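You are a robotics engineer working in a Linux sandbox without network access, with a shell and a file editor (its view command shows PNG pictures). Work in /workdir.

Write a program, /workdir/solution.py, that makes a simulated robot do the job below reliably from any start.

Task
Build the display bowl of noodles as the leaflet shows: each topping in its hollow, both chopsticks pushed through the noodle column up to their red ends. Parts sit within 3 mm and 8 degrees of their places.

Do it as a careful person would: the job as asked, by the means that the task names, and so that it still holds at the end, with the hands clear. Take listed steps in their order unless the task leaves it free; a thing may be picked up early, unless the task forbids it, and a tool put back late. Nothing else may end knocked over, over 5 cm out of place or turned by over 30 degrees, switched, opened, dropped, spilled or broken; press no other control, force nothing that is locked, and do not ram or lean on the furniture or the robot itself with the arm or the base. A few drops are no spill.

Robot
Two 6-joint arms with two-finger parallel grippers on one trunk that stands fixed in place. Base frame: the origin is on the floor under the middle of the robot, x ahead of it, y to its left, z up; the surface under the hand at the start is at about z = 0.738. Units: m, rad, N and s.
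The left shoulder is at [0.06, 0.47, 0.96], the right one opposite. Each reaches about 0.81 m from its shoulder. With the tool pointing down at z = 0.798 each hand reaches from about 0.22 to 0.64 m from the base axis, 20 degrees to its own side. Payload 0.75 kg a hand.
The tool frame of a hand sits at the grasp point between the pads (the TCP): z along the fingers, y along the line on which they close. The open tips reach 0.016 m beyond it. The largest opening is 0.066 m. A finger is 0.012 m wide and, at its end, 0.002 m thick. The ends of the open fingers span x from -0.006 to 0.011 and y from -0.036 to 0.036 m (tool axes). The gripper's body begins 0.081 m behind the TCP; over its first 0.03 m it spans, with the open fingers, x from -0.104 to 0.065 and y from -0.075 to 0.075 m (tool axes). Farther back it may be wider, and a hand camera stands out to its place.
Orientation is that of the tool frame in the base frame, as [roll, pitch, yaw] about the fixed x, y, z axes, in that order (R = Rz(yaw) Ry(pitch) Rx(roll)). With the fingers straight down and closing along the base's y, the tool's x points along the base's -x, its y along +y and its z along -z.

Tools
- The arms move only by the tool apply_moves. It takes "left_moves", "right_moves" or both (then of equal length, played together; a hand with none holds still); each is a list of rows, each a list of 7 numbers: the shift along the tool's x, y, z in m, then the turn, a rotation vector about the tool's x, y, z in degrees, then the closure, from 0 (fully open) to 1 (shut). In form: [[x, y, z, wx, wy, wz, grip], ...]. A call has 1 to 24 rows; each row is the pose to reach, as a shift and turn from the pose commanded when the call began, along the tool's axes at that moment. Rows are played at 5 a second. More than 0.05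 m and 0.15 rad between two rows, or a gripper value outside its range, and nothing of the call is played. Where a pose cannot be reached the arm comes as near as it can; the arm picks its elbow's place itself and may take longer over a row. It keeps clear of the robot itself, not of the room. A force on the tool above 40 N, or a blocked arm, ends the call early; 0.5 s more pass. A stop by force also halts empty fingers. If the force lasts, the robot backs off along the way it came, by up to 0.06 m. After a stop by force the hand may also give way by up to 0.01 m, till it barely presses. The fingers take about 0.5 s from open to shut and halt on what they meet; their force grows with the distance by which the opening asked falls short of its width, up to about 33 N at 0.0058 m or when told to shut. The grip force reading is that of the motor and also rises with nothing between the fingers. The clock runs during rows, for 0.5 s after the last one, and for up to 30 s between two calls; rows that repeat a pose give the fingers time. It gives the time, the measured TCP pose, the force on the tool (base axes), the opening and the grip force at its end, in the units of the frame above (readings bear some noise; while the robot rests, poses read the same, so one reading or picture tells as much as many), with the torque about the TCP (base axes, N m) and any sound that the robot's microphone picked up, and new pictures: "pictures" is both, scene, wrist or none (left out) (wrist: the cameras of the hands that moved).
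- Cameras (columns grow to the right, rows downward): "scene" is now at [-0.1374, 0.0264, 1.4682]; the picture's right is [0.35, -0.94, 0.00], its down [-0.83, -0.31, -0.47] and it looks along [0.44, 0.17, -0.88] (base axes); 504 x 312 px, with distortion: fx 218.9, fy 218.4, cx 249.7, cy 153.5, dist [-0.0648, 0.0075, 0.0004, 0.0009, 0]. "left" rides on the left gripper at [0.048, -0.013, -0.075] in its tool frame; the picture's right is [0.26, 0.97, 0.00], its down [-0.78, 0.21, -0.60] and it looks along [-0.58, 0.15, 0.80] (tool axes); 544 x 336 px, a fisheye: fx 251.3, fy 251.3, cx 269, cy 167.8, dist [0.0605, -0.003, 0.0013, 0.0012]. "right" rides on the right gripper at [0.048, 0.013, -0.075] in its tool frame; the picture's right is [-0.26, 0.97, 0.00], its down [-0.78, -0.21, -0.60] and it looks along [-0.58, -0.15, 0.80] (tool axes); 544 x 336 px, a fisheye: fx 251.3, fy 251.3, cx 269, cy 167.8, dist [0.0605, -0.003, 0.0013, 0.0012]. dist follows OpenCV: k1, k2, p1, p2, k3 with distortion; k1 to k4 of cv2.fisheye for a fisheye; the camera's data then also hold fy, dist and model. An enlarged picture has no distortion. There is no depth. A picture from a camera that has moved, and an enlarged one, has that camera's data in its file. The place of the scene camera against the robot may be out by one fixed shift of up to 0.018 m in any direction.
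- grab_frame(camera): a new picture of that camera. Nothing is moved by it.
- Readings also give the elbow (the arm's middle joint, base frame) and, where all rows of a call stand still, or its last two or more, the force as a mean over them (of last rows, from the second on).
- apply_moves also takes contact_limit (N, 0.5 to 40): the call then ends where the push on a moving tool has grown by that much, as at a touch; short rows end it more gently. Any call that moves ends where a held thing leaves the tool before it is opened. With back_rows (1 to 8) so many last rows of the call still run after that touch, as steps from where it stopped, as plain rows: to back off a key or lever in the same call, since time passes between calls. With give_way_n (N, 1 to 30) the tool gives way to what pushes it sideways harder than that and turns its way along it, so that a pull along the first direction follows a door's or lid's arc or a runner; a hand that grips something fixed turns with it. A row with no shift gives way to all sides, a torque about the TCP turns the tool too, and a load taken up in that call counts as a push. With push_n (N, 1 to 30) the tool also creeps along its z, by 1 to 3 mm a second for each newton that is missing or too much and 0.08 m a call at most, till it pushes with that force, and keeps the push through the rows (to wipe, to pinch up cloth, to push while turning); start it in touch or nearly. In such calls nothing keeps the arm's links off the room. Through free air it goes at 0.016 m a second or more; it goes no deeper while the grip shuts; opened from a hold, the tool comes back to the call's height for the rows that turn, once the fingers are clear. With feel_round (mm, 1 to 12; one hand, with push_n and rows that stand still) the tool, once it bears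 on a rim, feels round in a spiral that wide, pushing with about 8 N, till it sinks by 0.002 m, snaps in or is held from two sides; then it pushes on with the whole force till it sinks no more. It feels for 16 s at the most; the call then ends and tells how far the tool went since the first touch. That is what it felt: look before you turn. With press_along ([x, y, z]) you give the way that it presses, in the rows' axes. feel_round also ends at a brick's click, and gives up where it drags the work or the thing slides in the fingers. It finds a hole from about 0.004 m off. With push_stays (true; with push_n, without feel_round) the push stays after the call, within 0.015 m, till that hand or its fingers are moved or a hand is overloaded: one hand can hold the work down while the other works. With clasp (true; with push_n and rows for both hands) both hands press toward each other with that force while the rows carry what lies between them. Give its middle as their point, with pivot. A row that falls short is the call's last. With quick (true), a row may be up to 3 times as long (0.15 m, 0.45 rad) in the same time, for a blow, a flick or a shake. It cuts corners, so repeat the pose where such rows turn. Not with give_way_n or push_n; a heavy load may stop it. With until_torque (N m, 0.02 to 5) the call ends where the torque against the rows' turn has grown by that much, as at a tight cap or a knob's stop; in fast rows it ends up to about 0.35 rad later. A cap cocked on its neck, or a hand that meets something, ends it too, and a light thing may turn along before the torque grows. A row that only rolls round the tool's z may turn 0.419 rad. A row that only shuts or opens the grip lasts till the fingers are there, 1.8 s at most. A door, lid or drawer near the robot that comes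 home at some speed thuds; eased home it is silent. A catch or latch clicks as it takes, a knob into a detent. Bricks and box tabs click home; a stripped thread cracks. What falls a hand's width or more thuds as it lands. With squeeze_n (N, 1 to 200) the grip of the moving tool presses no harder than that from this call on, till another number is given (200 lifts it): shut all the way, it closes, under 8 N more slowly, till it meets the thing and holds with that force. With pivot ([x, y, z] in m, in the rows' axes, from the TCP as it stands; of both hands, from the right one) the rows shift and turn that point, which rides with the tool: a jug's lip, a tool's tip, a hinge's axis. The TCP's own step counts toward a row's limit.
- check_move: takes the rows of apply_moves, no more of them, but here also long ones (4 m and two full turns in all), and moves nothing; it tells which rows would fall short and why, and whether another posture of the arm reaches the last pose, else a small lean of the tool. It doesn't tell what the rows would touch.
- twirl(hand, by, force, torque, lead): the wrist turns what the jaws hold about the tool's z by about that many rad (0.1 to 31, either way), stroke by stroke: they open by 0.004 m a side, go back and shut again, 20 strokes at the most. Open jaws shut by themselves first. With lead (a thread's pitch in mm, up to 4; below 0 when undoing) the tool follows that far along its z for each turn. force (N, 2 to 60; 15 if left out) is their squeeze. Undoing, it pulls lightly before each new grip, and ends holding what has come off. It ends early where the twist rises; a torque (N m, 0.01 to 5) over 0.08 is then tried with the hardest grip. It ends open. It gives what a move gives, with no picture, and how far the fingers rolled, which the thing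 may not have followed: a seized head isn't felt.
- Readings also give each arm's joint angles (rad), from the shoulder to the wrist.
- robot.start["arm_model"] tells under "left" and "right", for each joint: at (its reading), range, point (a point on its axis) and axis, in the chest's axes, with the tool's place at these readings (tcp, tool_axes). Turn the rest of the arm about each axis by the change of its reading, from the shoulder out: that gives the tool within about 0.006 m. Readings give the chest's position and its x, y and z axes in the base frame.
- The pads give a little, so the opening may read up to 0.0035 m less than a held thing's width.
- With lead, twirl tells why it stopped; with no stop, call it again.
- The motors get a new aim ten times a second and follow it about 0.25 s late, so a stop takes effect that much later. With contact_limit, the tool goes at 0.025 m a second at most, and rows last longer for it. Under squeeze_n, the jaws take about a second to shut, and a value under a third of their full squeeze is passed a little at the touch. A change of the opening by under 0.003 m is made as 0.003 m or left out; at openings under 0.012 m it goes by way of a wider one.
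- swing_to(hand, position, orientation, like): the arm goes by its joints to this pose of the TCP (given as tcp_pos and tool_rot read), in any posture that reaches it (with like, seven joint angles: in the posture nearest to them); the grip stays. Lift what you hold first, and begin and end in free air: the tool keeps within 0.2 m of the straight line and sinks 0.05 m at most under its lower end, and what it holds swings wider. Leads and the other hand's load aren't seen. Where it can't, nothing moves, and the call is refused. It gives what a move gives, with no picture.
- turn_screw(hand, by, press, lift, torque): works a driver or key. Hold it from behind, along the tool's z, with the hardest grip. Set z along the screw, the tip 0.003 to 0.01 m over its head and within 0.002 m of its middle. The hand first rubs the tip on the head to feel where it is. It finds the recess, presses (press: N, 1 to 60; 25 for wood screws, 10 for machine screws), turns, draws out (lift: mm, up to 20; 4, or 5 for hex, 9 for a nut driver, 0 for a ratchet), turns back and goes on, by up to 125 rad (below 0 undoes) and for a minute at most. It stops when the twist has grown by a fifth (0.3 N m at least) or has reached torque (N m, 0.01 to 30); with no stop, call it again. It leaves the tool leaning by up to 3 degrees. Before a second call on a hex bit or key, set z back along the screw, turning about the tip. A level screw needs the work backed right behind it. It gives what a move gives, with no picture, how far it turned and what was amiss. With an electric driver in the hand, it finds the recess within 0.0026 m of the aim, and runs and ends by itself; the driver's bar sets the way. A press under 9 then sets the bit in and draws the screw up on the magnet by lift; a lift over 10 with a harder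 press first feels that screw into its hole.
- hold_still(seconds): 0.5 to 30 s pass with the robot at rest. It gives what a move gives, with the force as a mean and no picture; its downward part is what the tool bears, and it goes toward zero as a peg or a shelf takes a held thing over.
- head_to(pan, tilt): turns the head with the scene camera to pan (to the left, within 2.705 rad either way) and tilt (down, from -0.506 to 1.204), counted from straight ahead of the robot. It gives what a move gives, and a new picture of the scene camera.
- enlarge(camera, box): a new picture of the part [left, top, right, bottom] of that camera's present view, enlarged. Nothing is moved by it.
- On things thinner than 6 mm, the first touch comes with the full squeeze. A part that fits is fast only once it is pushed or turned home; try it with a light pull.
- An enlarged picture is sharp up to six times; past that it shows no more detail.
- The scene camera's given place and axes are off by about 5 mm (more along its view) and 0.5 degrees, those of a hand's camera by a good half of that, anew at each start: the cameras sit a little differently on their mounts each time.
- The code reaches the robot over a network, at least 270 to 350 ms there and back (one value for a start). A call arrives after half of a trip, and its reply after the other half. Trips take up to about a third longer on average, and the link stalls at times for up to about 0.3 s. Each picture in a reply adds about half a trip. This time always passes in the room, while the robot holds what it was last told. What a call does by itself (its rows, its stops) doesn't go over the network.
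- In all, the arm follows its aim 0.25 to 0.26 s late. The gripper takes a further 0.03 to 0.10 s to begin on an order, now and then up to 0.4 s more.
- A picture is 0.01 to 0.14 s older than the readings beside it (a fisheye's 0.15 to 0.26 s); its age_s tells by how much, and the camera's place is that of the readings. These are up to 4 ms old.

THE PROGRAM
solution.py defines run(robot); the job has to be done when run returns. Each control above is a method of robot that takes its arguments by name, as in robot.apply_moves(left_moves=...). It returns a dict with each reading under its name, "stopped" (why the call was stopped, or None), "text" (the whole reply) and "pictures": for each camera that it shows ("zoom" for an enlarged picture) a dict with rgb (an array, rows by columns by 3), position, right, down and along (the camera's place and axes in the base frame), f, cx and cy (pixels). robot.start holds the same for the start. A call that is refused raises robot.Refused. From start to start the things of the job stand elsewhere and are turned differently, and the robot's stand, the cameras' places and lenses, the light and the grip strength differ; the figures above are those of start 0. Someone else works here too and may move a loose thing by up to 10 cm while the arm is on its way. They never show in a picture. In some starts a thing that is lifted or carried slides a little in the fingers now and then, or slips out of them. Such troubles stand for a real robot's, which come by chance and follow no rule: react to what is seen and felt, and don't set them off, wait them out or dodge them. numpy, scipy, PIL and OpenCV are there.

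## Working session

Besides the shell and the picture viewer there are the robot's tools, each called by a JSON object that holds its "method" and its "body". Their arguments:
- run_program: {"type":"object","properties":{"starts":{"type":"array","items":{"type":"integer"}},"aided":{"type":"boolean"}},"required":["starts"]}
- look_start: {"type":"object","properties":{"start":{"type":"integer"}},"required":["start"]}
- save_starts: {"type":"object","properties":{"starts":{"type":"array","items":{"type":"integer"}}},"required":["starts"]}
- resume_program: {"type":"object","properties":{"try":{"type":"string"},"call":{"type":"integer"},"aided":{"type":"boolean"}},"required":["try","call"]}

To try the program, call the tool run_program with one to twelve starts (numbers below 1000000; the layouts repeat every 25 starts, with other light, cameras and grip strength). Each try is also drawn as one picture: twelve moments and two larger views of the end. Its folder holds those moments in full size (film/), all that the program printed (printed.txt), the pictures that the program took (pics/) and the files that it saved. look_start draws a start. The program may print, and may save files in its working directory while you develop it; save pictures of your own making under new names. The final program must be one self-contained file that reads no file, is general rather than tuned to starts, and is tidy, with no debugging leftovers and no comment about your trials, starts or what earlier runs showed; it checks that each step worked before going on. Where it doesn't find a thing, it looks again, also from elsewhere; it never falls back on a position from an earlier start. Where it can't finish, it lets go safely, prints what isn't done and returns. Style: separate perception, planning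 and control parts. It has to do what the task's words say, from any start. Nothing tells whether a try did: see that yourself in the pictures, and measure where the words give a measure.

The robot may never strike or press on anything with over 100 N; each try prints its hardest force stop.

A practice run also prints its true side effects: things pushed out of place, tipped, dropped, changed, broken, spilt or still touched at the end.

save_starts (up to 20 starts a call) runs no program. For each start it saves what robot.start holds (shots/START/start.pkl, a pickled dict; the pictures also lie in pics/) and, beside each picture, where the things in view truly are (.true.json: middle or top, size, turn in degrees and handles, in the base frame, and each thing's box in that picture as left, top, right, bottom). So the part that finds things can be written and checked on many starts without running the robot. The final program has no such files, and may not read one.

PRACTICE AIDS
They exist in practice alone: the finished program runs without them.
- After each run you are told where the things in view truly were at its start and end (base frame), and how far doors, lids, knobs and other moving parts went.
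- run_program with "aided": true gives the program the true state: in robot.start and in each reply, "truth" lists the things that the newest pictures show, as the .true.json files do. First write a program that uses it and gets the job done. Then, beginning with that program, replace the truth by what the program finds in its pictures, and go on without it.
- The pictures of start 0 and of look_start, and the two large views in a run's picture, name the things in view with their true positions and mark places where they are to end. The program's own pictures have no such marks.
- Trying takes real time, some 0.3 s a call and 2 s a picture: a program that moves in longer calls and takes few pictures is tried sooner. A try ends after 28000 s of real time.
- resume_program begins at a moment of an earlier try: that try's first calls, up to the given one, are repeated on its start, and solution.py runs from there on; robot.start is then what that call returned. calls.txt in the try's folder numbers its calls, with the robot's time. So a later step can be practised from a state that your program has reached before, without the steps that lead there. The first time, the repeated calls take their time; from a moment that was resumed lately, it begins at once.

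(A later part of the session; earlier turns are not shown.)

```bash
cd /workdir && cat src/37_fallen.py src/60_job.py src/90_run.py src/46_entries.py
```

```text
# ======================================================================================
# Perception: parts that have fallen, and may lie in any way
# ======================================================================================

def resting_poses(kind, step):
    """The poses in which a kind may lie on one of its faces at the origin, with its ends moved by a step."""
    sides = [heading(angle) * np.pi / 2 for angle in np.arange(0, 2 * np.pi / kind.turns - 0.01, np.pi / 2)]
    tilts = [np.zeros(3)] + sides * (kind is not CHOPSTICK) + [heading(0) * np.pi] * (kind in TOPPINGS)
    poses = []
    for face in (lying(kind, tilt) for tilt in tilts):
        period = 2 * np.pi / (1, kind.looks, kind.turns)[round(face[2, 2])]
        count = max(1, round(period * length(moved(face, kind.shape.corners)[:, :2]).max() / step))
        poses += [flat_pose(0, 0, 0, k * period / count) @ face for k in range(count)]
    return poses


class Spotter(Finder):
    """Spots where a missing part may lie: where something shows that nothing known accounts for."""

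    def __init__(self, chart, scene, noodles):
        super().__init__(chart, scene)
        eye = chart.view.eye
        surface = eye + (chart.points - eye) * (eye[2] - scene.bowl[2, 3]) / (eye[2] - scene.table)
        in_bowl = length(surface - scene.bowl[:3, 3]) < NOODLE_RADIUS
        self.floor = np.where(in_bowl, scene.bowl[2, 3] + 4 * MM, scene.table)
        bowl = [(solid, scene.bowl) for solid in BOWL_SOLIDS]
        in_bowl &= chart.valid & ~chart.shadow(bowl[1:], 2) & (not chart.from_near)
        margin = 6 if chart.from_near else 2
        self.known = chart.shadow(scene.solids(bowl=False), margin) & ~chart.shadow(bowl, 2) & chart.valid
        self.known |= chart.shadow([each for thing in scene.in_bowl() + scene.strays() for each in thing.solids], 2) & in_bowl
        self.open = (self.shown & ~chart.shadow(bowl, margin) | in_bowl) & ~self.known
        self.strange = (self.filled | in_bowl & noodles.covered(chart.view, scene.bowl, surface)) & self.open
        if chart.from_near:
            self.behind = cv2.dilate(self.behind.astype(np.uint8), np.ones((71, 71))) > 0
        edges = chart.sharp & ~self.behind & (cv2.erode(self.open.astype(np.uint8), disc(3)) > 0)
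        self.from_edges = cv2.distanceTransform((~edges).astype(np.uint8), cv2.DIST_L2, 3) * MM
        self.tones = tone_of(150 * cv2.GaussianBlur(self.colours, (0, 0), 2.0)) - tone_of(np.full(3, 150)) + scene.tone

    def signs_of(self, kind):
        """For each cell, how much it speaks for a kind lying there, from -1 to 1."""
        alike = tone_likeness(kind, self.tones)
        strange = self.strange & (self.from_edges < np.median(np.ptp(kind.shape.corners, axis=0)) / 2)
        on_known = self.known * 0.7 * alike * (alike > tone_likeness(RACK, self.tones) + 0.2)
        twins = self.chart.shadow([each for thing in self.scene.loose + self.scene.in_bowl() + self.scene.cleared
                                   if thing.kind is kind for each in thing.solids], 3)
        return (strange * (0.7 + 0.3 * alike) + on_known) * ~(twins | self.behind) - (self.open & ~strange)

    def suspect(self, kind):
        """How likely the likeliest place of a kind is, and the thing as it would lie there."""
        signs, eye = self.signs_of(kind), self.chart.view.eye
        chosen = cv2.blur(signs, (5, 5))[::3, ::3] > 0.25
        spots, floors = self.chart.points[::3, ::3][chosen], self.floor[::3, ::3][chosen]
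        found = [(0.0, None)]
        for pose in resting_poses(kind, 6 * MM) if len(spots) else []:
            filling = moved(pose, kind.shape.filling)
            middle = filling.mean(0)
            around = at_height(grown(outline_around(moved(pose, kind.shape.corners)), 9 * MM), middle[2])
            shifts = eye + (spots - eye) * ((eye[2] - floors - middle[2]) / (eye[2] - self.scene.table))[:, None] - middle
            inner, outer = (signs.ravel()[self.cells(points, shifts)] for points in (filling, around))
            scores = inner.mean(1) - 0.7 * np.maximum(outer, 0).mean(1) - 0.5 * self.scene.remoteness(kind, shifts + middle)
            found.append((scores.max(), Thing(kind, shifted(pose, shifts[scores.argmax()]))))
        return max(found, key=lambda pair: pair[0])


def likeliest_suspect(charts, scene, noodles, kinds):
    """How likely the likeliest sign of some missing kinds in some charts is, and the part as it would lie there."""
    spotters = (Spotter(chart, scene, noodles) for chart in charts)
    return max((spotter.suspect(kind) for spotter in spotters for kind in kinds), key=lambda pair: pair[0])


def evidence(view, shape, fit, hidden):
    """How much of a view speaks for a fit: its support beyond chance times the length of its lines."""
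    points, _ = shown_points(view, shape, fit.pose, hidden=hidden)
    if len(points) < 12:
        return 0.0
    gaps = length(np.diff(view.project(moved(fit.pose, points)), axis=0)) * view.pixel_size(fit.pose[:3, 3])
    return (fit.support - 0.35) * np.median(gaps) * len(gaps)


def fit_loosely(view, shape, poses, swivel, hidden):
    """The best fit near some poses, in a view whose camera may be a little off."""
    shifts = shift_grid(4.2 * MM, 0.7 * MM, across_sight(view, moved(poses[0], shape.middle)))
    leeway = np.r_[np.full(3, 3 * MM), np.full(3, swivel)]
    return search_edges([view], shape, poses, shifts, 0.6 * MM, leeway, hidden, pivot=pose_of(shape.middle))


def guess_fallen(view, suspect, twins, hidden):
    """Two poses, one flat on a face and one leaning, in which a view may show a suspected part."""
    def likeliest(poses, reach, blur, count):
        shifts = shift_grid(reach, 1.3 * blur, across_sight(view, suspect.middle))
        scores = np.array([edge_scores(view, shape, pose, shifts, blur) for pose in poses])
        for twin in twins:
            scores *= [length(moved(pose, shape.middle) + shifts - twin.middle) > 10 * MM for pose in poses]
        return [shifted(poses[k], shifts[scores[k].argmax()]) for k in np.argsort(-scores.max(1))[:count]]

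    def varied(poses, by, count):
        return poses + [shifted(turned_in_place(kind, pose, step[:3] * np.minimum(by / levers, 0.35)), sight * step[3] * 5 * MM)
                        for pose in poses for step in dice.normal(size=(count, 4))]

    def best(poses, swivel):
        fits = [fit_loosely(view, shape, [pose], swivel, hidden) for pose in poses]
        return max(fits, key=lambda fit: evidence(view, shape, fit, hidden)).pose

    kind, shape, dice = suspect.kind, suspect.kind.shape, np.random.default_rng(0)
    levers = length(np.cross((shape.corners - shape.middle)[:, None], np.eye(3))).max(0)
    sight = unit(suspect.middle - view.eye)
    flat = [shifted(pose, np.r_[suspect.middle[:2], suspect.corners[:, 2].min()]) for pose in resting_poses(kind, 2.5 * MM)]
    level = best(likeliest(flat, 32 * MM, 1.1 * MM, 10), 1 * DEG)
    askew = likeliest(varied(flat[::2], 20 * MM, 2400 // len(flat)), 32 * MM, 1.6 * MM, 24)
    askew += likeliest(varied([level], 6 * MM, 150)[1:], 5 * MM, 1.0 * MM, 6)
    askew = [likeliest(varied([pose], 3 * MM, 20), 4 * MM, 1.0 * MM, 1)[0] for pose in askew]
    return level, best(likeliest(askew, 2 * MM, 0.8 * MM, 10), 8 * DEG)


def ways_up(kind):
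    """For each way up in which a part takes up nearly the same space, the turns in place that lead there."""
    size = np.ptp(kind.shape.corners, axis=0)
    tilts = [turn(tilt) for tilt in [np.zeros(3), heading(0) * np.pi, *at_height(ring(np.pi / 2, 4), 0)]]
    yaws = np.arange(0, 2 * np.pi / kind.looks - 0.01, np.pi / 16 if kind.grips == ALL_FLATS else 2 * np.pi / max(kind.turns, 2))
    return [turn_vector(tilt @ about(2, yaws)) for tilt in tilts if np.abs(np.abs(tilt) @ size - size).max() < 2.5 * MM]


def find_fallen(views, suspect, scene):
    """The fit of a part that lies in any way near where it is suspected, from views of several sides."""
    kind, hidden, found = suspect.kind, scene.screen(suspect, 40 * MM), []
    twins = [thing for thing in scene.loose + scene.in_bowl() if thing.kind is kind and thing is not suspect]
    for guesses in [guess_fallen(view, suspect, twins, hidden) for view in views]:
        for (guess, odds), turns in itertools.product(zip(guesses, (1.0, 0.85)), ways_up(kind)):
            poses = [turned_in_place(kind, guess, each) for each in turns]
            fits = [fit_loosely(view, kind.shape, poses, 1 * DEG, hidden) for view in views]
            weights = [evidence(view, kind.shape, fit, hidden) for view, fit in zip(views, fits)]
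            support = np.mean([fit.support for fit, weight in zip(fits, weights) if weight] or [0])
            pose = fits[np.argmax(weights)].pose
            buried = min(hidden(view, moved(pose, kind.shape.filling)).mean() for view in views) > 0.6
            found.append((odds * sum(weights) * (not buried), Fit(pose, support * (not buried))))
    return max(found, key=lambda pair: pair[0])[1]
# ======================================================================================
# The job
# ======================================================================================

class Job:
    """Goes through the leaflet's steps, and sorts out what goes wrong on the way."""
    PATIENCE = 6

    def __init__(self, robot):
        self.hands = Hands(robot)
        self.scene = self.hands.scene
        self.in_doubt = True
        self.charts = []
        self.bowl_brought_to = None

    def planner(self):
        return Planner(self.scene, self.hands.models)

    def build(self):
        for side in SIDES:
            self.persist(self.hands.calibrate, side)
        for _ in range(3 * len(SEATS)):
            if self.persist(self.advance):
                return
        raise Trouble('the parts do not stay in their places')

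    def persist(self, action, *arguments):
        """Tries an action until it works, and takes stock after each trouble."""
        for left in reversed(range(self.PATIENCE)):
            try:
                if self.in_doubt:
                    self.take_stock()
                return action(*arguments)
            except Trouble as trouble:
                if not left:
                    raise
                print(f'Looking again: {trouble}.')
                self.scene.mishaps.append(self.hands.arm.tool)
                self.in_doubt = True

    def take_stock(self):
        self.hands.free()
        self.charts = [self.hands.head.survey(self.scene)]
        self.in_doubt = False

    def advance(self):
        """Takes the next step or, with none left, checks all parts; tells whether the job is done."""
        scene = self.scene
        if self.charts and SOCKET in scene.seated:
            self.hands.check_seats()
        self.search()
        if not scene.open_seats():
            self.hands.check_seats()
            return True
        if self.bowl_brought_to is None or apart(scene.bowl, self.bowl_brought_to, NOODLE_RADIUS) > 25 * MM:
            self.bowl_brought_to = None if self.bring_bowl() else scene.bowl
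        elif not self.take_stray():
            seat = next_seat(scene, self.hands.models)
            if seat is SOCKET:
                self.hands.check_seats()
            self.fill(seat)
        return False

    def search(self):
        """Once stock is taken, looks from near at what may be a missing part, and where the head could not see."""
        scene, hands = self.scene, self.hands
        for _ in range(40 if self.charts else 0):
            self.settle_doubts()
            kinds = [kind for kind in KINDS if scene.missing(kind) > 0]
            if not kinds:
                break
            score, suspect = likeliest_suspect(self.charts, scene, hands.head.noodles, kinds)
            chance, patch = likeliest_unseen(scene, kinds)
            if max(score, chance) < 0.1:
                break
            if score > chance:
                hands.examine(suspect)
            else:
                target, scene.unseen = scene.unseen[patch].mean(0), scene.unseen[~patch]
                self.charts[1:] = hands.inspect(target)
        self.charts = []

    def settle_doubts(self):
        scene = self.scene
        while scene.doubtful:
            thing = scene.doubtful[0]
            if thing in scene.loose:
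                scene.lost.setdefault(thing.kind, thing.middle)
                self.hands.examine(thing)
            del scene.doubtful[0]

    def take_stray(self):
        """Takes a part to its place, or else aside, that lies astray in the bowl, is cramped or cramps one.

        Tells whether it did.
        """
        scene, planner = self.scene, self.planner()
        cramped = [thing for thing in scene.loose if thing in scene.cramped]
        for thing in scene.strays() + cramped + [each for thing in cramped for each in scene.neighbours(thing)]:
            for seats in ([seat for seat in scene.due_seats() if seat.kind is thing.kind], []):
                for way in planner.transfers(thing, seats)[:1]:
                    self.bowl_brought_to = None
                    self.move(way, seats)
                    return True
        return False

    def bring_bowl(self):
        """Clears a part from the bowl's way, or else draws the bowl a stroke nearer; tells whether it did either."""
        scene, hands = self.scene, self.hands
        goal = bowl_goal(scene)
        if bowl_misses(scene.bowl, goal) < 1:
            return False
        for thing in in_bowls_way(scene, goal):
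            for way in self.planner().transfers(thing, [])[:1]:
                self.move(way, [])
                return True
        stroke = next_stroke(scene, hands.models, goal)
        if stroke:
            hands.drag(stroke)
            hands.park()
            hands.head.find_bowl(scene)
        return stroke is not None

    def fill(self, seat):
        scene = self.scene
        for _ in range(6):
            ways = self.planner().ways_to(seat)
            if not ways:
                parts = [thing for thing in scene.loose if thing.kind is seat.kind]
                scene.cramped, scene.cleared, self.bowl_brought_to = scene.cramped + parts, [], None
                raise Trouble(f'the {seat.kind.name} ' + ('cannot be taken as it lies' if parts else 'is not to be found'))
            self.move(min(ways, key=lambda way: way.cost), [seat])
            if seat in scene.seated:
                return
        raise Trouble(f'no hold of the {seat.kind.name} suits its place')

    def move(self, transfer, seats):
        """Carries out a transfer, which is planned anew once the hand has seen the part from near."""
        hands = self.hands
        hands.approach(transfer)
        ways = self.planner().transfers(transfer.thing, seats, [transfer.side])
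        if not ways:
            raise Trouble(f'the {transfer.thing.kind.name} cannot be taken as it lies')
        back = inverse(hands.arm.tool)
        transfer = min(ways, key=lambda way: way.cost + length(turn_vector(back @ way.grasp)))
        hands.pick(transfer)
        if transfer.seat is None:
            hands.put_down(transfer.goal)
        elif transfer.seat.kind is CHOPSTICK:
            hands.thread(transfer.seat)
        else:
            hands.insert(transfer.seat, transfer.goal)
def run(robot):
    job = None
    try:
        job = Job(robot)
        job.build()
        print('Done: all parts sit in their places.')
    except (Trouble, robot.Refused) as trouble:
        left = ', '.join(seat.kind.name for seat in (job.scene.open_seats() if job else SEATS))
        print(f'Stopped: {trouble}.')
        print(f'Not done: {left or "the last check"}.')
    finally:
        if job:
            with suppress(Trouble):
                job.hands.free()
# ======================================================================================
# Planning: the last millimetres into a hollow or a hole
# ======================================================================================

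COLUMN_LEAN = 4 * DEG


def entry_poses(seat, outward, attempt):
    """Poses about a hollow's mouth that dip a part's low side in, draw it to the wall and set it upright."""
    kind = seat.kind
    low = outward[:2] * (-1) ** attempt
    low = np.sign(low) if len(kind.outline) <= 8 else unit(low)
    slope = np.clip(unit(low) * 1.2 / np.abs(kind.outline).max(0), -0.06, 0.06)
    stages = [(-1.2, 4.5, 1), (-1.2, 1.5, 1), (-1.2, -1, 1), (-1.2, -2.5, 1), (1.0, -2.5, 1), (2.5, -2.5, 1), (-0.5, -3, 1),
              (2.0, -3.5, 1), (1.5, -4.5, 0.5), (0.5, -6, 0), (0, -8, 0)]
    return [pose_of(np.r_[low * ahead, height] * MM, turn(np.r_[-slope[1], slope[0], 0] * share)) for ahead, height, share in stages]


def is_threaded(seat, column, stick):
    """Whether a chopstick lies in a hole of the column."""
    pose = inverse(column @ seat.mouth) @ stick
    return pose[0, 3] < 0 and pose[0, 0] > 0.98 and length(pose[1:3, 3]) < 6 * MM


def probing_poses(seat, column, attempt):
    """A chopstick's poses just before and just inside its hole, about the column's home."""
    aside = (0, 1, -1)[attempt % 3] * np.array([0, -0.9, 1.2]) * MM + UP * 0.5 * MM
    if tilt_of(column) < 0.7 * DEG:
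        hole = moved(seat.mouth, seat.lead)
        aside += moved(column, hole) - hole
    return [shifted(seat.at(depth * MM), aside) for depth in (-3, 4.5)]


def threading_poses(seat, depth, stalls):
    """A chopstick's poses for its next step, about the column's home.

    The least push leans the column against its socket, and the chopstick binds unless it
    follows the leaning hole. Where it has stalled, it is worked round on its way.
    """
    goal = min(depth + (5 if stalls else 12) * MM, seat.depth + (3 + stalls) * MM)
    hole, poses = pose_of(UP * seat.mouth[2, 3]), []
    for share in np.arange(1, 13) / 12 if stalls else [1]:
        now = depth + (goal - depth) * share
        lean = COLUMN_LEAN * np.clip(now / (35 * MM), 0, 1)
        wiggle = 1.5 * DEG * np.sin(np.pi * share) * np.roll(heading(4 * np.pi * share), 1)
        poses.append(leaning(COLUMN, [0, -lean, 0]) @ hole @ pose_of(rotation=turn(wiggle)) @ inverse(hole) @ seat.at(now))
    return poses
```

```bash
cd /workdir && cat src/55_hands.py
```

```text
# ======================================================================================
# Control: both hands, guided by their cameras
# ======================================================================================

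STILL_BOWL_ERROR = [0.6 * MM] * 3 + [0.2 * DEG] * 3
BOWL_ERROR = [2 * MM, 2 * MM, 0.6 * MM, 0.2 * DEG, 0.2 * DEG, 1 * DEG]
PART_ERROR = [2 * MM, 2 * MM, 2 * MM, 1.5 * DEG, 1.5 * DEG, 1e3]


class Hands:
    """Takes, puts down and seats parts, and keeps the scene and the arms' models up to date."""

    def __init__(self, robot):
        self.arms = {side: Arm(robot, side) for side in SIDES}
        self.models = {side: arm.model for side, arm in self.arms.items()}
        self.eyes = {side: HandEye(robot, arm) for side, arm in self.arms.items()}
        self.head = Head(robot)
        self.scene = self.head.first_look()
        self.calibration = Calibration(self.models, self.head.pose[:3, 3])
        self.side = SIDES[0]
        self.held = self.origin = None

    @property
    def arm(self):
        return self.arms[self.side]

    @property
    def eye(self):
        return self.eyes[self.side]

    @property
    def part(self):
        """The pose of the held part."""
        return self.arm.tool @ self.held.pose

    def carrying(self, pose):
        """The tool's pose at which the held part has a pose."""
        return pose @ inverse(self.held.pose)

    def use(self, side):
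        """Goes on with a hand, once the other one is out of the way."""
        if side != self.side:
            self.park()
        self.side = side

    def park(self):
        if not self.arm.parked:
            self.travel(park_pose(self.side), 25 * MM)
            self.arm.parked = True

    def travel(self, goal, margin=14 * MM):
        """Takes the hand over all obstacles to a goal."""
        arm, size = self.arm, round(self.arm.opening / MM)
        points = [hand_points(self.side, size), fingertip_points(size)[::5]]
        if self.held is not None:
            points.append(moved(self.held.pose, self.held.kind.shape.skin))
        arm.follow(travel_path(arm.model, arm.joints, goal, table_relief(self.scene, margin), np.vstack(points), margin + 10 * MM))

    def calibrate(self, side):
        """Looks at the bowl from several sides to learn an arm's errors."""
        self.use(side)
        self.calibration.forget(side)
        eye, scene, bowl = self.eye, self.scene, self.scene.bowl
        fingers_found, sightings = False, 0
        for goal in varied_viewpoints(self.arm.model, table_relief(scene, 35 * MM), bowl[:3, 3], 8):
            self.travel(goal, 45 * MM)
            fingers_found = fingers_found or eye.find_fingers()
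            view = eye.look(moved(bowl, at_height(ring(NOODLE_RADIUS), 0)))
            fit = eye.find_bowl(view, self.head.noodles, scene, 25 * MM if sightings else 45 * MM)
            if fit is None:
                continue
            self.sight(view, fit.pose, bowl, STILL_BOWL_ERROR)
            sightings += 1
            if fingers_found and sightings >= 4 and length((fit.pose - bowl)[:3, 3]) < 5 * MM:
                break
        else:
            raise Trouble(f'the {side} camera does not show the bowl and the fingers')
        self.park()
        self.head.find_bowl(scene)
        if apart(bowl, scene.bowl, NOODLE_RADIUS) > 2 * MM:
            raise Trouble('the bowl has moved')

    def sight(self, view, seen, known, error):
        """Lets a sighting improve the arm's model; gives what was seen as the new model has it."""
        sighting = self.eye.sighting(view, seen, known, error)
        self.calibration.add(sighting)
        view.pose = self.arm.model.camera(sighting.joints)
        return view.pose @ sighting.in_camera

    def tour(self, target, count=1):
        """Brings the hand that sees a target best to so many viewpoints, one by one."""
        side, tools = viewpoints_around(self.models, table_relief(self.scene, 25 * MM), target, count)
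        for tool in tools:
            self.use(side)
            self.arm.open_to(FULL_OPENING)
            self.travel(tool, 30 * MM)
            yield self.eye

    def inspect(self, target):
        """Looks from near what lies on the table around a target; gives the charts of it."""
        scene, charts = self.scene, []
        for view in [eye.look(target + at_height(ring(0.13), 0)) for eye in self.tour(target)]:
            with suppress(Trouble):
                charts.append(TableMap(view, scene.table, scene.top, scene.solids(), from_near=True))
                update_scene(scene, charts[-1])
        return charts

    def examine(self, suspect):
        """Looks from three sides whether a part is where it is suspected, and how it lies."""
        scene, reach = self.scene, min(suspect.kind.shape.radius, 45 * MM) + 30 * MM
        scene.loose = [thing for thing in scene.loose if thing is not suspect] + [suspect]
        around = np.vstack([bounds(suspect.kind.shape, suspect.pose, 20 * MM), suspect.middle + at_height(ring(reach), 0)])
        views = [eye.look(around) for eye in self.tour(suspect.middle, 3)]
        fit = find_fallen(views, suspect, scene) if views else Fit(suspect.pose, 0.0)
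        if fit.support > 0.55:
            suspect.pose = shifted(fit.pose, UP * max(scene.table - Thing(suspect.kind, fit.pose).corners[:, 2].min(), 0))
        else:
            scene.loose.remove(suspect)
            scene.cleared.append(suspect)

    def approach(self, transfer):
        """Brings a hand over a part and finds exactly how the part lies."""
        self.use(transfer.side)
        thing = transfer.thing
        self.arm.open_to(transfer.opening)
        self.travel(shifted(transfer.grasp, transfer.way * thing.hover))
        view = self.eye.look(bounds(thing.kind.shape, thing.pose, 14 * MM))
        fit = self.eye.find_lying(view, thing, self.scene, 16 * MM)
        if fit.support < 0.5:
            self.scene.doubtful.append(thing)
            raise Trouble(f'the {thing.kind.name} is not where it was')
        seen = self.sight(view, fit.pose @ thing.level, pose_of(thing.middle), PART_ERROR)
        thing.pose = shifted(seen, UP * (thing.middle[2] - seen[2, 3]) / 2) @ inverse(thing.level)
        if not thing.leans:
            thing.pose = thing.turned(lean_of(thing.pose))

    def pick(self, transfer):
        """Takes hold of the part that the hand is over."""
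        arm, scene, thing, grasp = self.arm, self.scene, transfer.thing, transfer.grasp
        above = shifted(grasp, transfer.way * (thing.hover - 12 * MM))
        arm.open_to(transfer.opening)
        if length(turn_vector(grasp @ inverse(arm.tool))) > 15 * DEG:
            self.travel(above)
        arm.settle(above, PAD, 2 * MM, 15 * MM)
        floor = Relief(scene.solids([thing]), scene.table, grasp[:3, 3], 0.07, 1 * MM, 0)
        lift = np.clip(floor.lift(grasp, fingertip_points(round(transfer.opening / MM))) - 1 * MM, 0, 4 * MM)
        if not arm.lower_to(shifted(grasp, UP * lift), transfer.way):
            raise Trouble(f'the fingers met something at the {thing.kind.name}')
        short = (inverse(grasp) @ arm.tool)[:3, 3] * [1, 0, 1]
        arm.shut()
        if abs(arm.opening - transfer.hold.width + 1 * MM) > min(3 * MM, transfer.hold.width / 2):
            raise Trouble(f'the fingers did not get the {thing.kind.name}')
        scene.loose.remove(thing)
        self.held, self.origin = Thing(thing.kind, inverse(transfer.hold.tool @ pose_of(short))), thing.pose @ transfer.bank

    def look_at_held(self, *around):
        """A view of the part in the fingers, and of some points around it."""
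        kind = self.held.kind
        near = np.minimum(kind.shape.corners, [kind.grip_at[0] + 50 * MM, np.inf, kind.grip_at[1] + 12 * MM])
        return self.eye.look(np.vstack([moved(self.part, box_corners(near.min(0) - 5 * MM, near.max(0) + 5 * MM)), *around]))

    def find_held(self, views):
        """Notes how the part sits in the fingers."""
        part = Thing(self.held.kind, self.part)
        fit = self.eye.find_held(views, part.kind, part.pose, 4 * MM, self.scene.screen(part))
        if fit.support < 0.35:
            raise Trouble(f'the {part.kind.name} does not show in the fingers')
        self.held.pose = inverse(self.arm.tool) @ fit.pose

    def bowl_in(self, view, things):
        """The bowl's pose as a view of the hand's camera, or else a wider one, shows it past some things."""
        fit = self.eye.find_bowl(view, self.head.noodles, self.scene, 3.5 * MM, things, True)
        if fit is None:
            view = self.eye.look(moved(self.scene.bowl, at_height(ring(NOODLE_RADIUS), 0)))
        for reach in (3.5 * MM, 10 * MM, 30 * MM):
            fit = fit or self.eye.find_bowl(view, self.head.noodles, self.scene, reach, things, True)
        if fit is None:
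            raise Trouble('the bowl is not where it was')
        return fit.pose

    def surface_around(self, pose):
        return np.r_[pose[:2, 3], self.scene.bowl[2, 3]] + at_height(ring(55 * MM), 0)

    def let_go(self):
        """Opens the fingers and lifts them clear; gives the part as it was left."""
        arm = self.arm
        arm.relax()
        thing, self.held = Thing(self.held.kind, self.part), None
        arm.open_to(release_opening(arm.opening + 1 * MM))
        arm.line([shifted(arm.tool, way_out(arm.tool) * (thing.hover - 5 * MM))])
        return thing

    def put_down(self, goal):
        self.travel(self.carrying(shifted(goal, UP * 20 * MM)))
        with suppress(Trouble):
            self.find_held([self.look_at_held()])
        self.arm.settle(self.carrying(shifted(goal, UP * 16 * MM)), self.held.pose[:3, 3], 1 * MM, 3 * MM, 3)
        self.arm.line([self.carrying(shifted(goal, UP * z * MM)) for z in (6, -3)], 0.2, False)
        thing = self.let_go()
        thing.pose = shifted(goal, (thing.pose - goal)[:3, 3] * [1, 1, 0])
        self.scene.loose.append(thing)

    def free(self):
        """Puts back what the hand still holds, and parks it with its fingers open."""
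        arm = self.arm
        arm.relax()
        if self.held and arm.opening > 1.5 * MM:
            with suppress(Trouble):
                self.put_down(self.origin)
        if self.held:
            self.scene.lost[self.held.kind], self.held = self.part[:3, 3], None
        if arm.grip == 1:
            arm.open_to(release_opening(arm.opening + 4 * MM))
        self.park()

    def look_at_hollow(self, seat):
        """Finds the held part and the bowl under it; gives the pose of the hollow's mouth."""
        scene = self.scene
        view = self.look_at_held(self.surface_around(self.part))
        self.find_held([view])
        bowl = self.bowl_in(view, [Thing(seat.kind, self.part)])
        if apart(bowl, scene.bowl, NOODLE_RADIUS) < 3 * MM:
            bowl = self.sight(view, bowl, scene.bowl, BOWL_ERROR)
        else:
            scene.move_bowl(bowl)
        return replace(scene, bowl=bowl).host_of(seat) @ seat.mouth

    def feel_edge(self, mouth):
        """Sets the held part on the edge of its hollow; gives the mouth, moved along the line of sight to that height."""
        arm, edge = self.arm, mouth @ pose_of(np.array([3.5, 3.5, 0]) * MM)
        arm.line([self.carrying(shifted(edge, UP * 7 * MM))], 0.3)
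        arm.press([self.carrying(shifted(edge, UP * z * MM)) for z in (4, 1, -1.5, -3.5, -3.5)])
        height, sight = (self.part - mouth)[2, 3], (arm.model.camera(arm.joints) - self.part)[:3, 3]
        arm.line([self.carrying(shifted(edge, UP * 8 * MM))], 0.3)
        return shifted(mouth, sight / max(sight[2], 0.6 * length(sight)) * np.clip(height, -1 * MM, 4 * MM))

    def enter(self, seat, mouth, attempt):
        """Tries to work the held part into a hollow's mouth; tells whether it sank."""
        arm = self.arm
        outward = unit((mouth[:3, 3] - SHOULDER[self.side]) * [1, 1, 0]) @ mouth[:3, :3]
        first, *others = [self.carrying(mouth @ pose) for pose in entry_poses(seat, outward, attempt)]
        arm.line([first], 0.3)
        arm.settle(first, self.held.pose[:3, 3], 0.8 * MM, 1.5 * MM, 3)
        arm.press(others)
        return (inverse(mouth) @ self.part)[2, 3] < (-2.5 if attempt else -3.8) * MM

    def insert(self, seat, goal):
        """Puts the held part into its hollow, and lets go."""
        arm = self.arm
        turned = inverse(self.scene.host_of(seat) @ seat.home) @ goal
        self.travel(self.carrying(shifted(goal, UP * (seat.depth + 22 * MM))))
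        for attempt in range(6):
            mouth = self.look_at_hollow(seat) @ turned
            if attempt:
                mouth = self.feel_edge(mouth)
            if self.enter(seat, mouth, attempt):
                break
            arm.line([shifted(arm.tool, UP * 12 * MM)])
        else:
            raise Trouble(f'the {seat.kind.name} does not go in')
        if seat.depth > 6 * MM:
            arm.line([self.carrying(mouth @ pose_of(-UP * (seat.depth + 5 * MM)))], 0.1, False)
        self.let_go()
        self.confirm(seat, self.scene.host_of(seat) @ seat.home @ turned)

    def look_in_bowl(self, thing):
        """A view of a thing in the bowl, with the camera placed by the noodles that it shows."""
        view = self.eye.look(np.vstack([bounds(thing.kind.shape, thing.pose, 5 * MM), self.surface_around(thing.pose)]))
        view.pose = self.scene.bowl @ inverse(self.bowl_in(view, [])) @ view.pose
        return view

    def confirm(self, seat, home):
        """Looks from two sides whether a part sits in its hollow; notes how it sits or else where it lies."""
        scene, arm = self.scene, self.arm
        thing = Thing(seat.kind, home)
        scene.seated.pop(seat, None)
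        scene.loose.append(thing)
        views = [self.look_in_bowl(thing)]
        self.travel(second_viewpoint(arm.model, table_relief(scene, 10 * MM), arm.tool, thing.middle), 8 * MM)
        views.append(self.look_in_bowl(thing))
        fit = find_seated(views, seat, home, scene.screen(thing)).unless(find_askew(views, thing, scene.screen(thing)))
        thing.pose = fit.pose
        if fit.support < 0.45 or not seat.holds(inverse(home) @ fit.pose):
            raise Trouble(f'the {seat.kind.name} does not sit in its hollow')
        scene.loose.remove(thing)
        scene.seated[seat] = inverse(scene.bowl) @ fit.pose

    def watch_column(self, seat):
        """The head's view of the column and a chopstick, and the column's pose in it."""
        arm, scene = self.arm, self.scene
        sticks = [Thing(CHOPSTICK, self.part)] if self.held else []
        points = [bounds(COLUMN.shape, scene.host_of(seat), 8 * MM), bounds(CHOPSTICK.shape, scene.host_of(seat) @ seat.home, 12 * MM)]
        view = self.head.look(np.vstack(points), [(solid, arm.tool) for solid in fingers(arm.opening) + hand_body(self.side)])
        if not self.head.track_bowl(view, scene, scene.bowl, 15 * MM, sticks):
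            raise Trouble('the bowl is not where it was')
        scene.seated[SOCKET] = inverse(scene.bowl) @ find_column(view, scene, sticks)
        return view, scene.host_of(seat)

    def look_at_hole(self, seat):
        """Finds the held chopstick and its hole, which the fingers hide from the hand's camera but not from the head.

        Gives the column's home and its pose, both as the hand has them.
        """
        near = self.look_at_held()
        bowl = self.bowl_in(near, [Thing(CHOPSTICK, self.part)])
        far, column = self.watch_column(seat)
        change = bowl @ inverse(self.scene.bowl)
        far.pose = change @ far.pose
        self.find_held([near, far])
        return bowl @ SOCKET.home, change @ column

    def feed(self, seat):
        """Works the held chopstick into its hole and on through it, with a look after each step."""
        arm, deepest, stalls = self.arm, -np.inf, 0
        while stalls < 9:
            home, column = self.look_at_hole(seat)
            depth = seat.depth_of(inverse(column) @ self.part)
            if depth > seat.depth - 0.8 * MM:
                return
            deepest, stalls = max(depth, deepest), (stalls + 1) * (depth < deepest + 2 * MM)
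            if depth < 1.5 * MM:
                for pose, slack in zip(probing_poses(seat, inverse(home) @ column, stalls), (2 * MM, 1 * MM)):
                    arm.line([self.carrying(home @ pose)], 0.2)
                    arm.settle(self.carrying(home @ pose), moved(self.held.pose, seat.lead), 1.2 * slack, slack)
            else:
                arm.line([self.carrying(home @ pose) for pose in threading_poses(seat, depth, stalls)], 0.12, False)
        raise Trouble('the chopstick does not go in')

    def thread(self, seat):
        """Pushes the held chopstick through the column and lets go, unless the hole would not bear it."""
        column = self.scene.host_of(seat)
        if not is_threaded(seat, column, self.part):
            self.travel(self.carrying(column @ seat.at(-25 * MM)))
            self.arm.line([self.carrying(column @ seat.at(-8 * MM))], 0.3)
        try:
            self.feed(seat)
        except Trouble:
            if seat.depth_of(inverse(self.scene.host_of(seat)) @ self.part) < 25 * MM:
                self.arm.line([self.carrying(self.part @ pose_of(seat.way * 40 * MM))], 0.12, False)
                raise
        self.let_go()
        self.park()
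        self.confirm_threaded(seat)

    def confirm_threaded(self, seat):
        """Looks whether a chopstick is in up to its red end; notes how it sits or else where it lies."""
        scene = self.scene
        view, column = self.watch_column(seat)
        scene.seated.pop(seat, None)
        fit = find_threaded(view, scene, column @ seat.home)
        if fit.support < 0.45:
            scene.lost[CHOPSTICK] = fit.pose[:3, 3]
            raise Trouble('the chopstick is not in the column')
        if seat.depth_of(inverse(column) @ fit.pose) < seat.depth - 1.3 * MM:
            scene.loose.append(Thing(CHOPSTICK, fit.pose))
            raise Trouble('the chopstick is not in up to its red end')
        scene.seated[seat] = inverse(scene.bowl) @ fit.pose

    def check_seats(self):
        """Looks whether the parts still sit in their places: with the head, and in doubt with a hand."""
        scene = self.scene
        self.park()
        view = self.head.find_bowl(scene)
        for seat in [seat for seat in SEATS if seat in scene.seated]:
            if seat.kind is CHOPSTICK:
                self.park()
                self.confirm_threaded(seat)
            elif not shows_seated(view, scene, seat):
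                home = scene.host_of(seat) @ seat.home
                for _ in self.tour(moved(home, seat.kind.shape.middle)):
                    self.confirm(seat, home @ seat.turn_of(inverse(home) @ scene.bowl @ scene.seated[seat]))

    def drag(self, stroke):
        """Takes the bowl by its rim and draws it along a stroke."""
        self.use(stroke.side)
        arm, tools = self.arm, stroke.poses @ stroke.tool
        arm.open_to(RIM_OPENING)
        self.travel(shifted(tools[0], UP * 35 * MM))
        if not arm.lower_to(tools[0]):
            raise Trouble('the fingers met something at the rim')
        arm.shut()
        if abs(arm.opening - RIM_WIDTH) > 5 * MM:
            raise Trouble('the fingers did not get the rim')
        self.scene.move_bowl(stroke.poses[-1])
        arm.line(tools[1:], 0.45, False)
        arm.relax()
        arm.open_to(RIM_OPENING)
        arm.line([shifted(arm.tool, UP * 35 * MM)])
```

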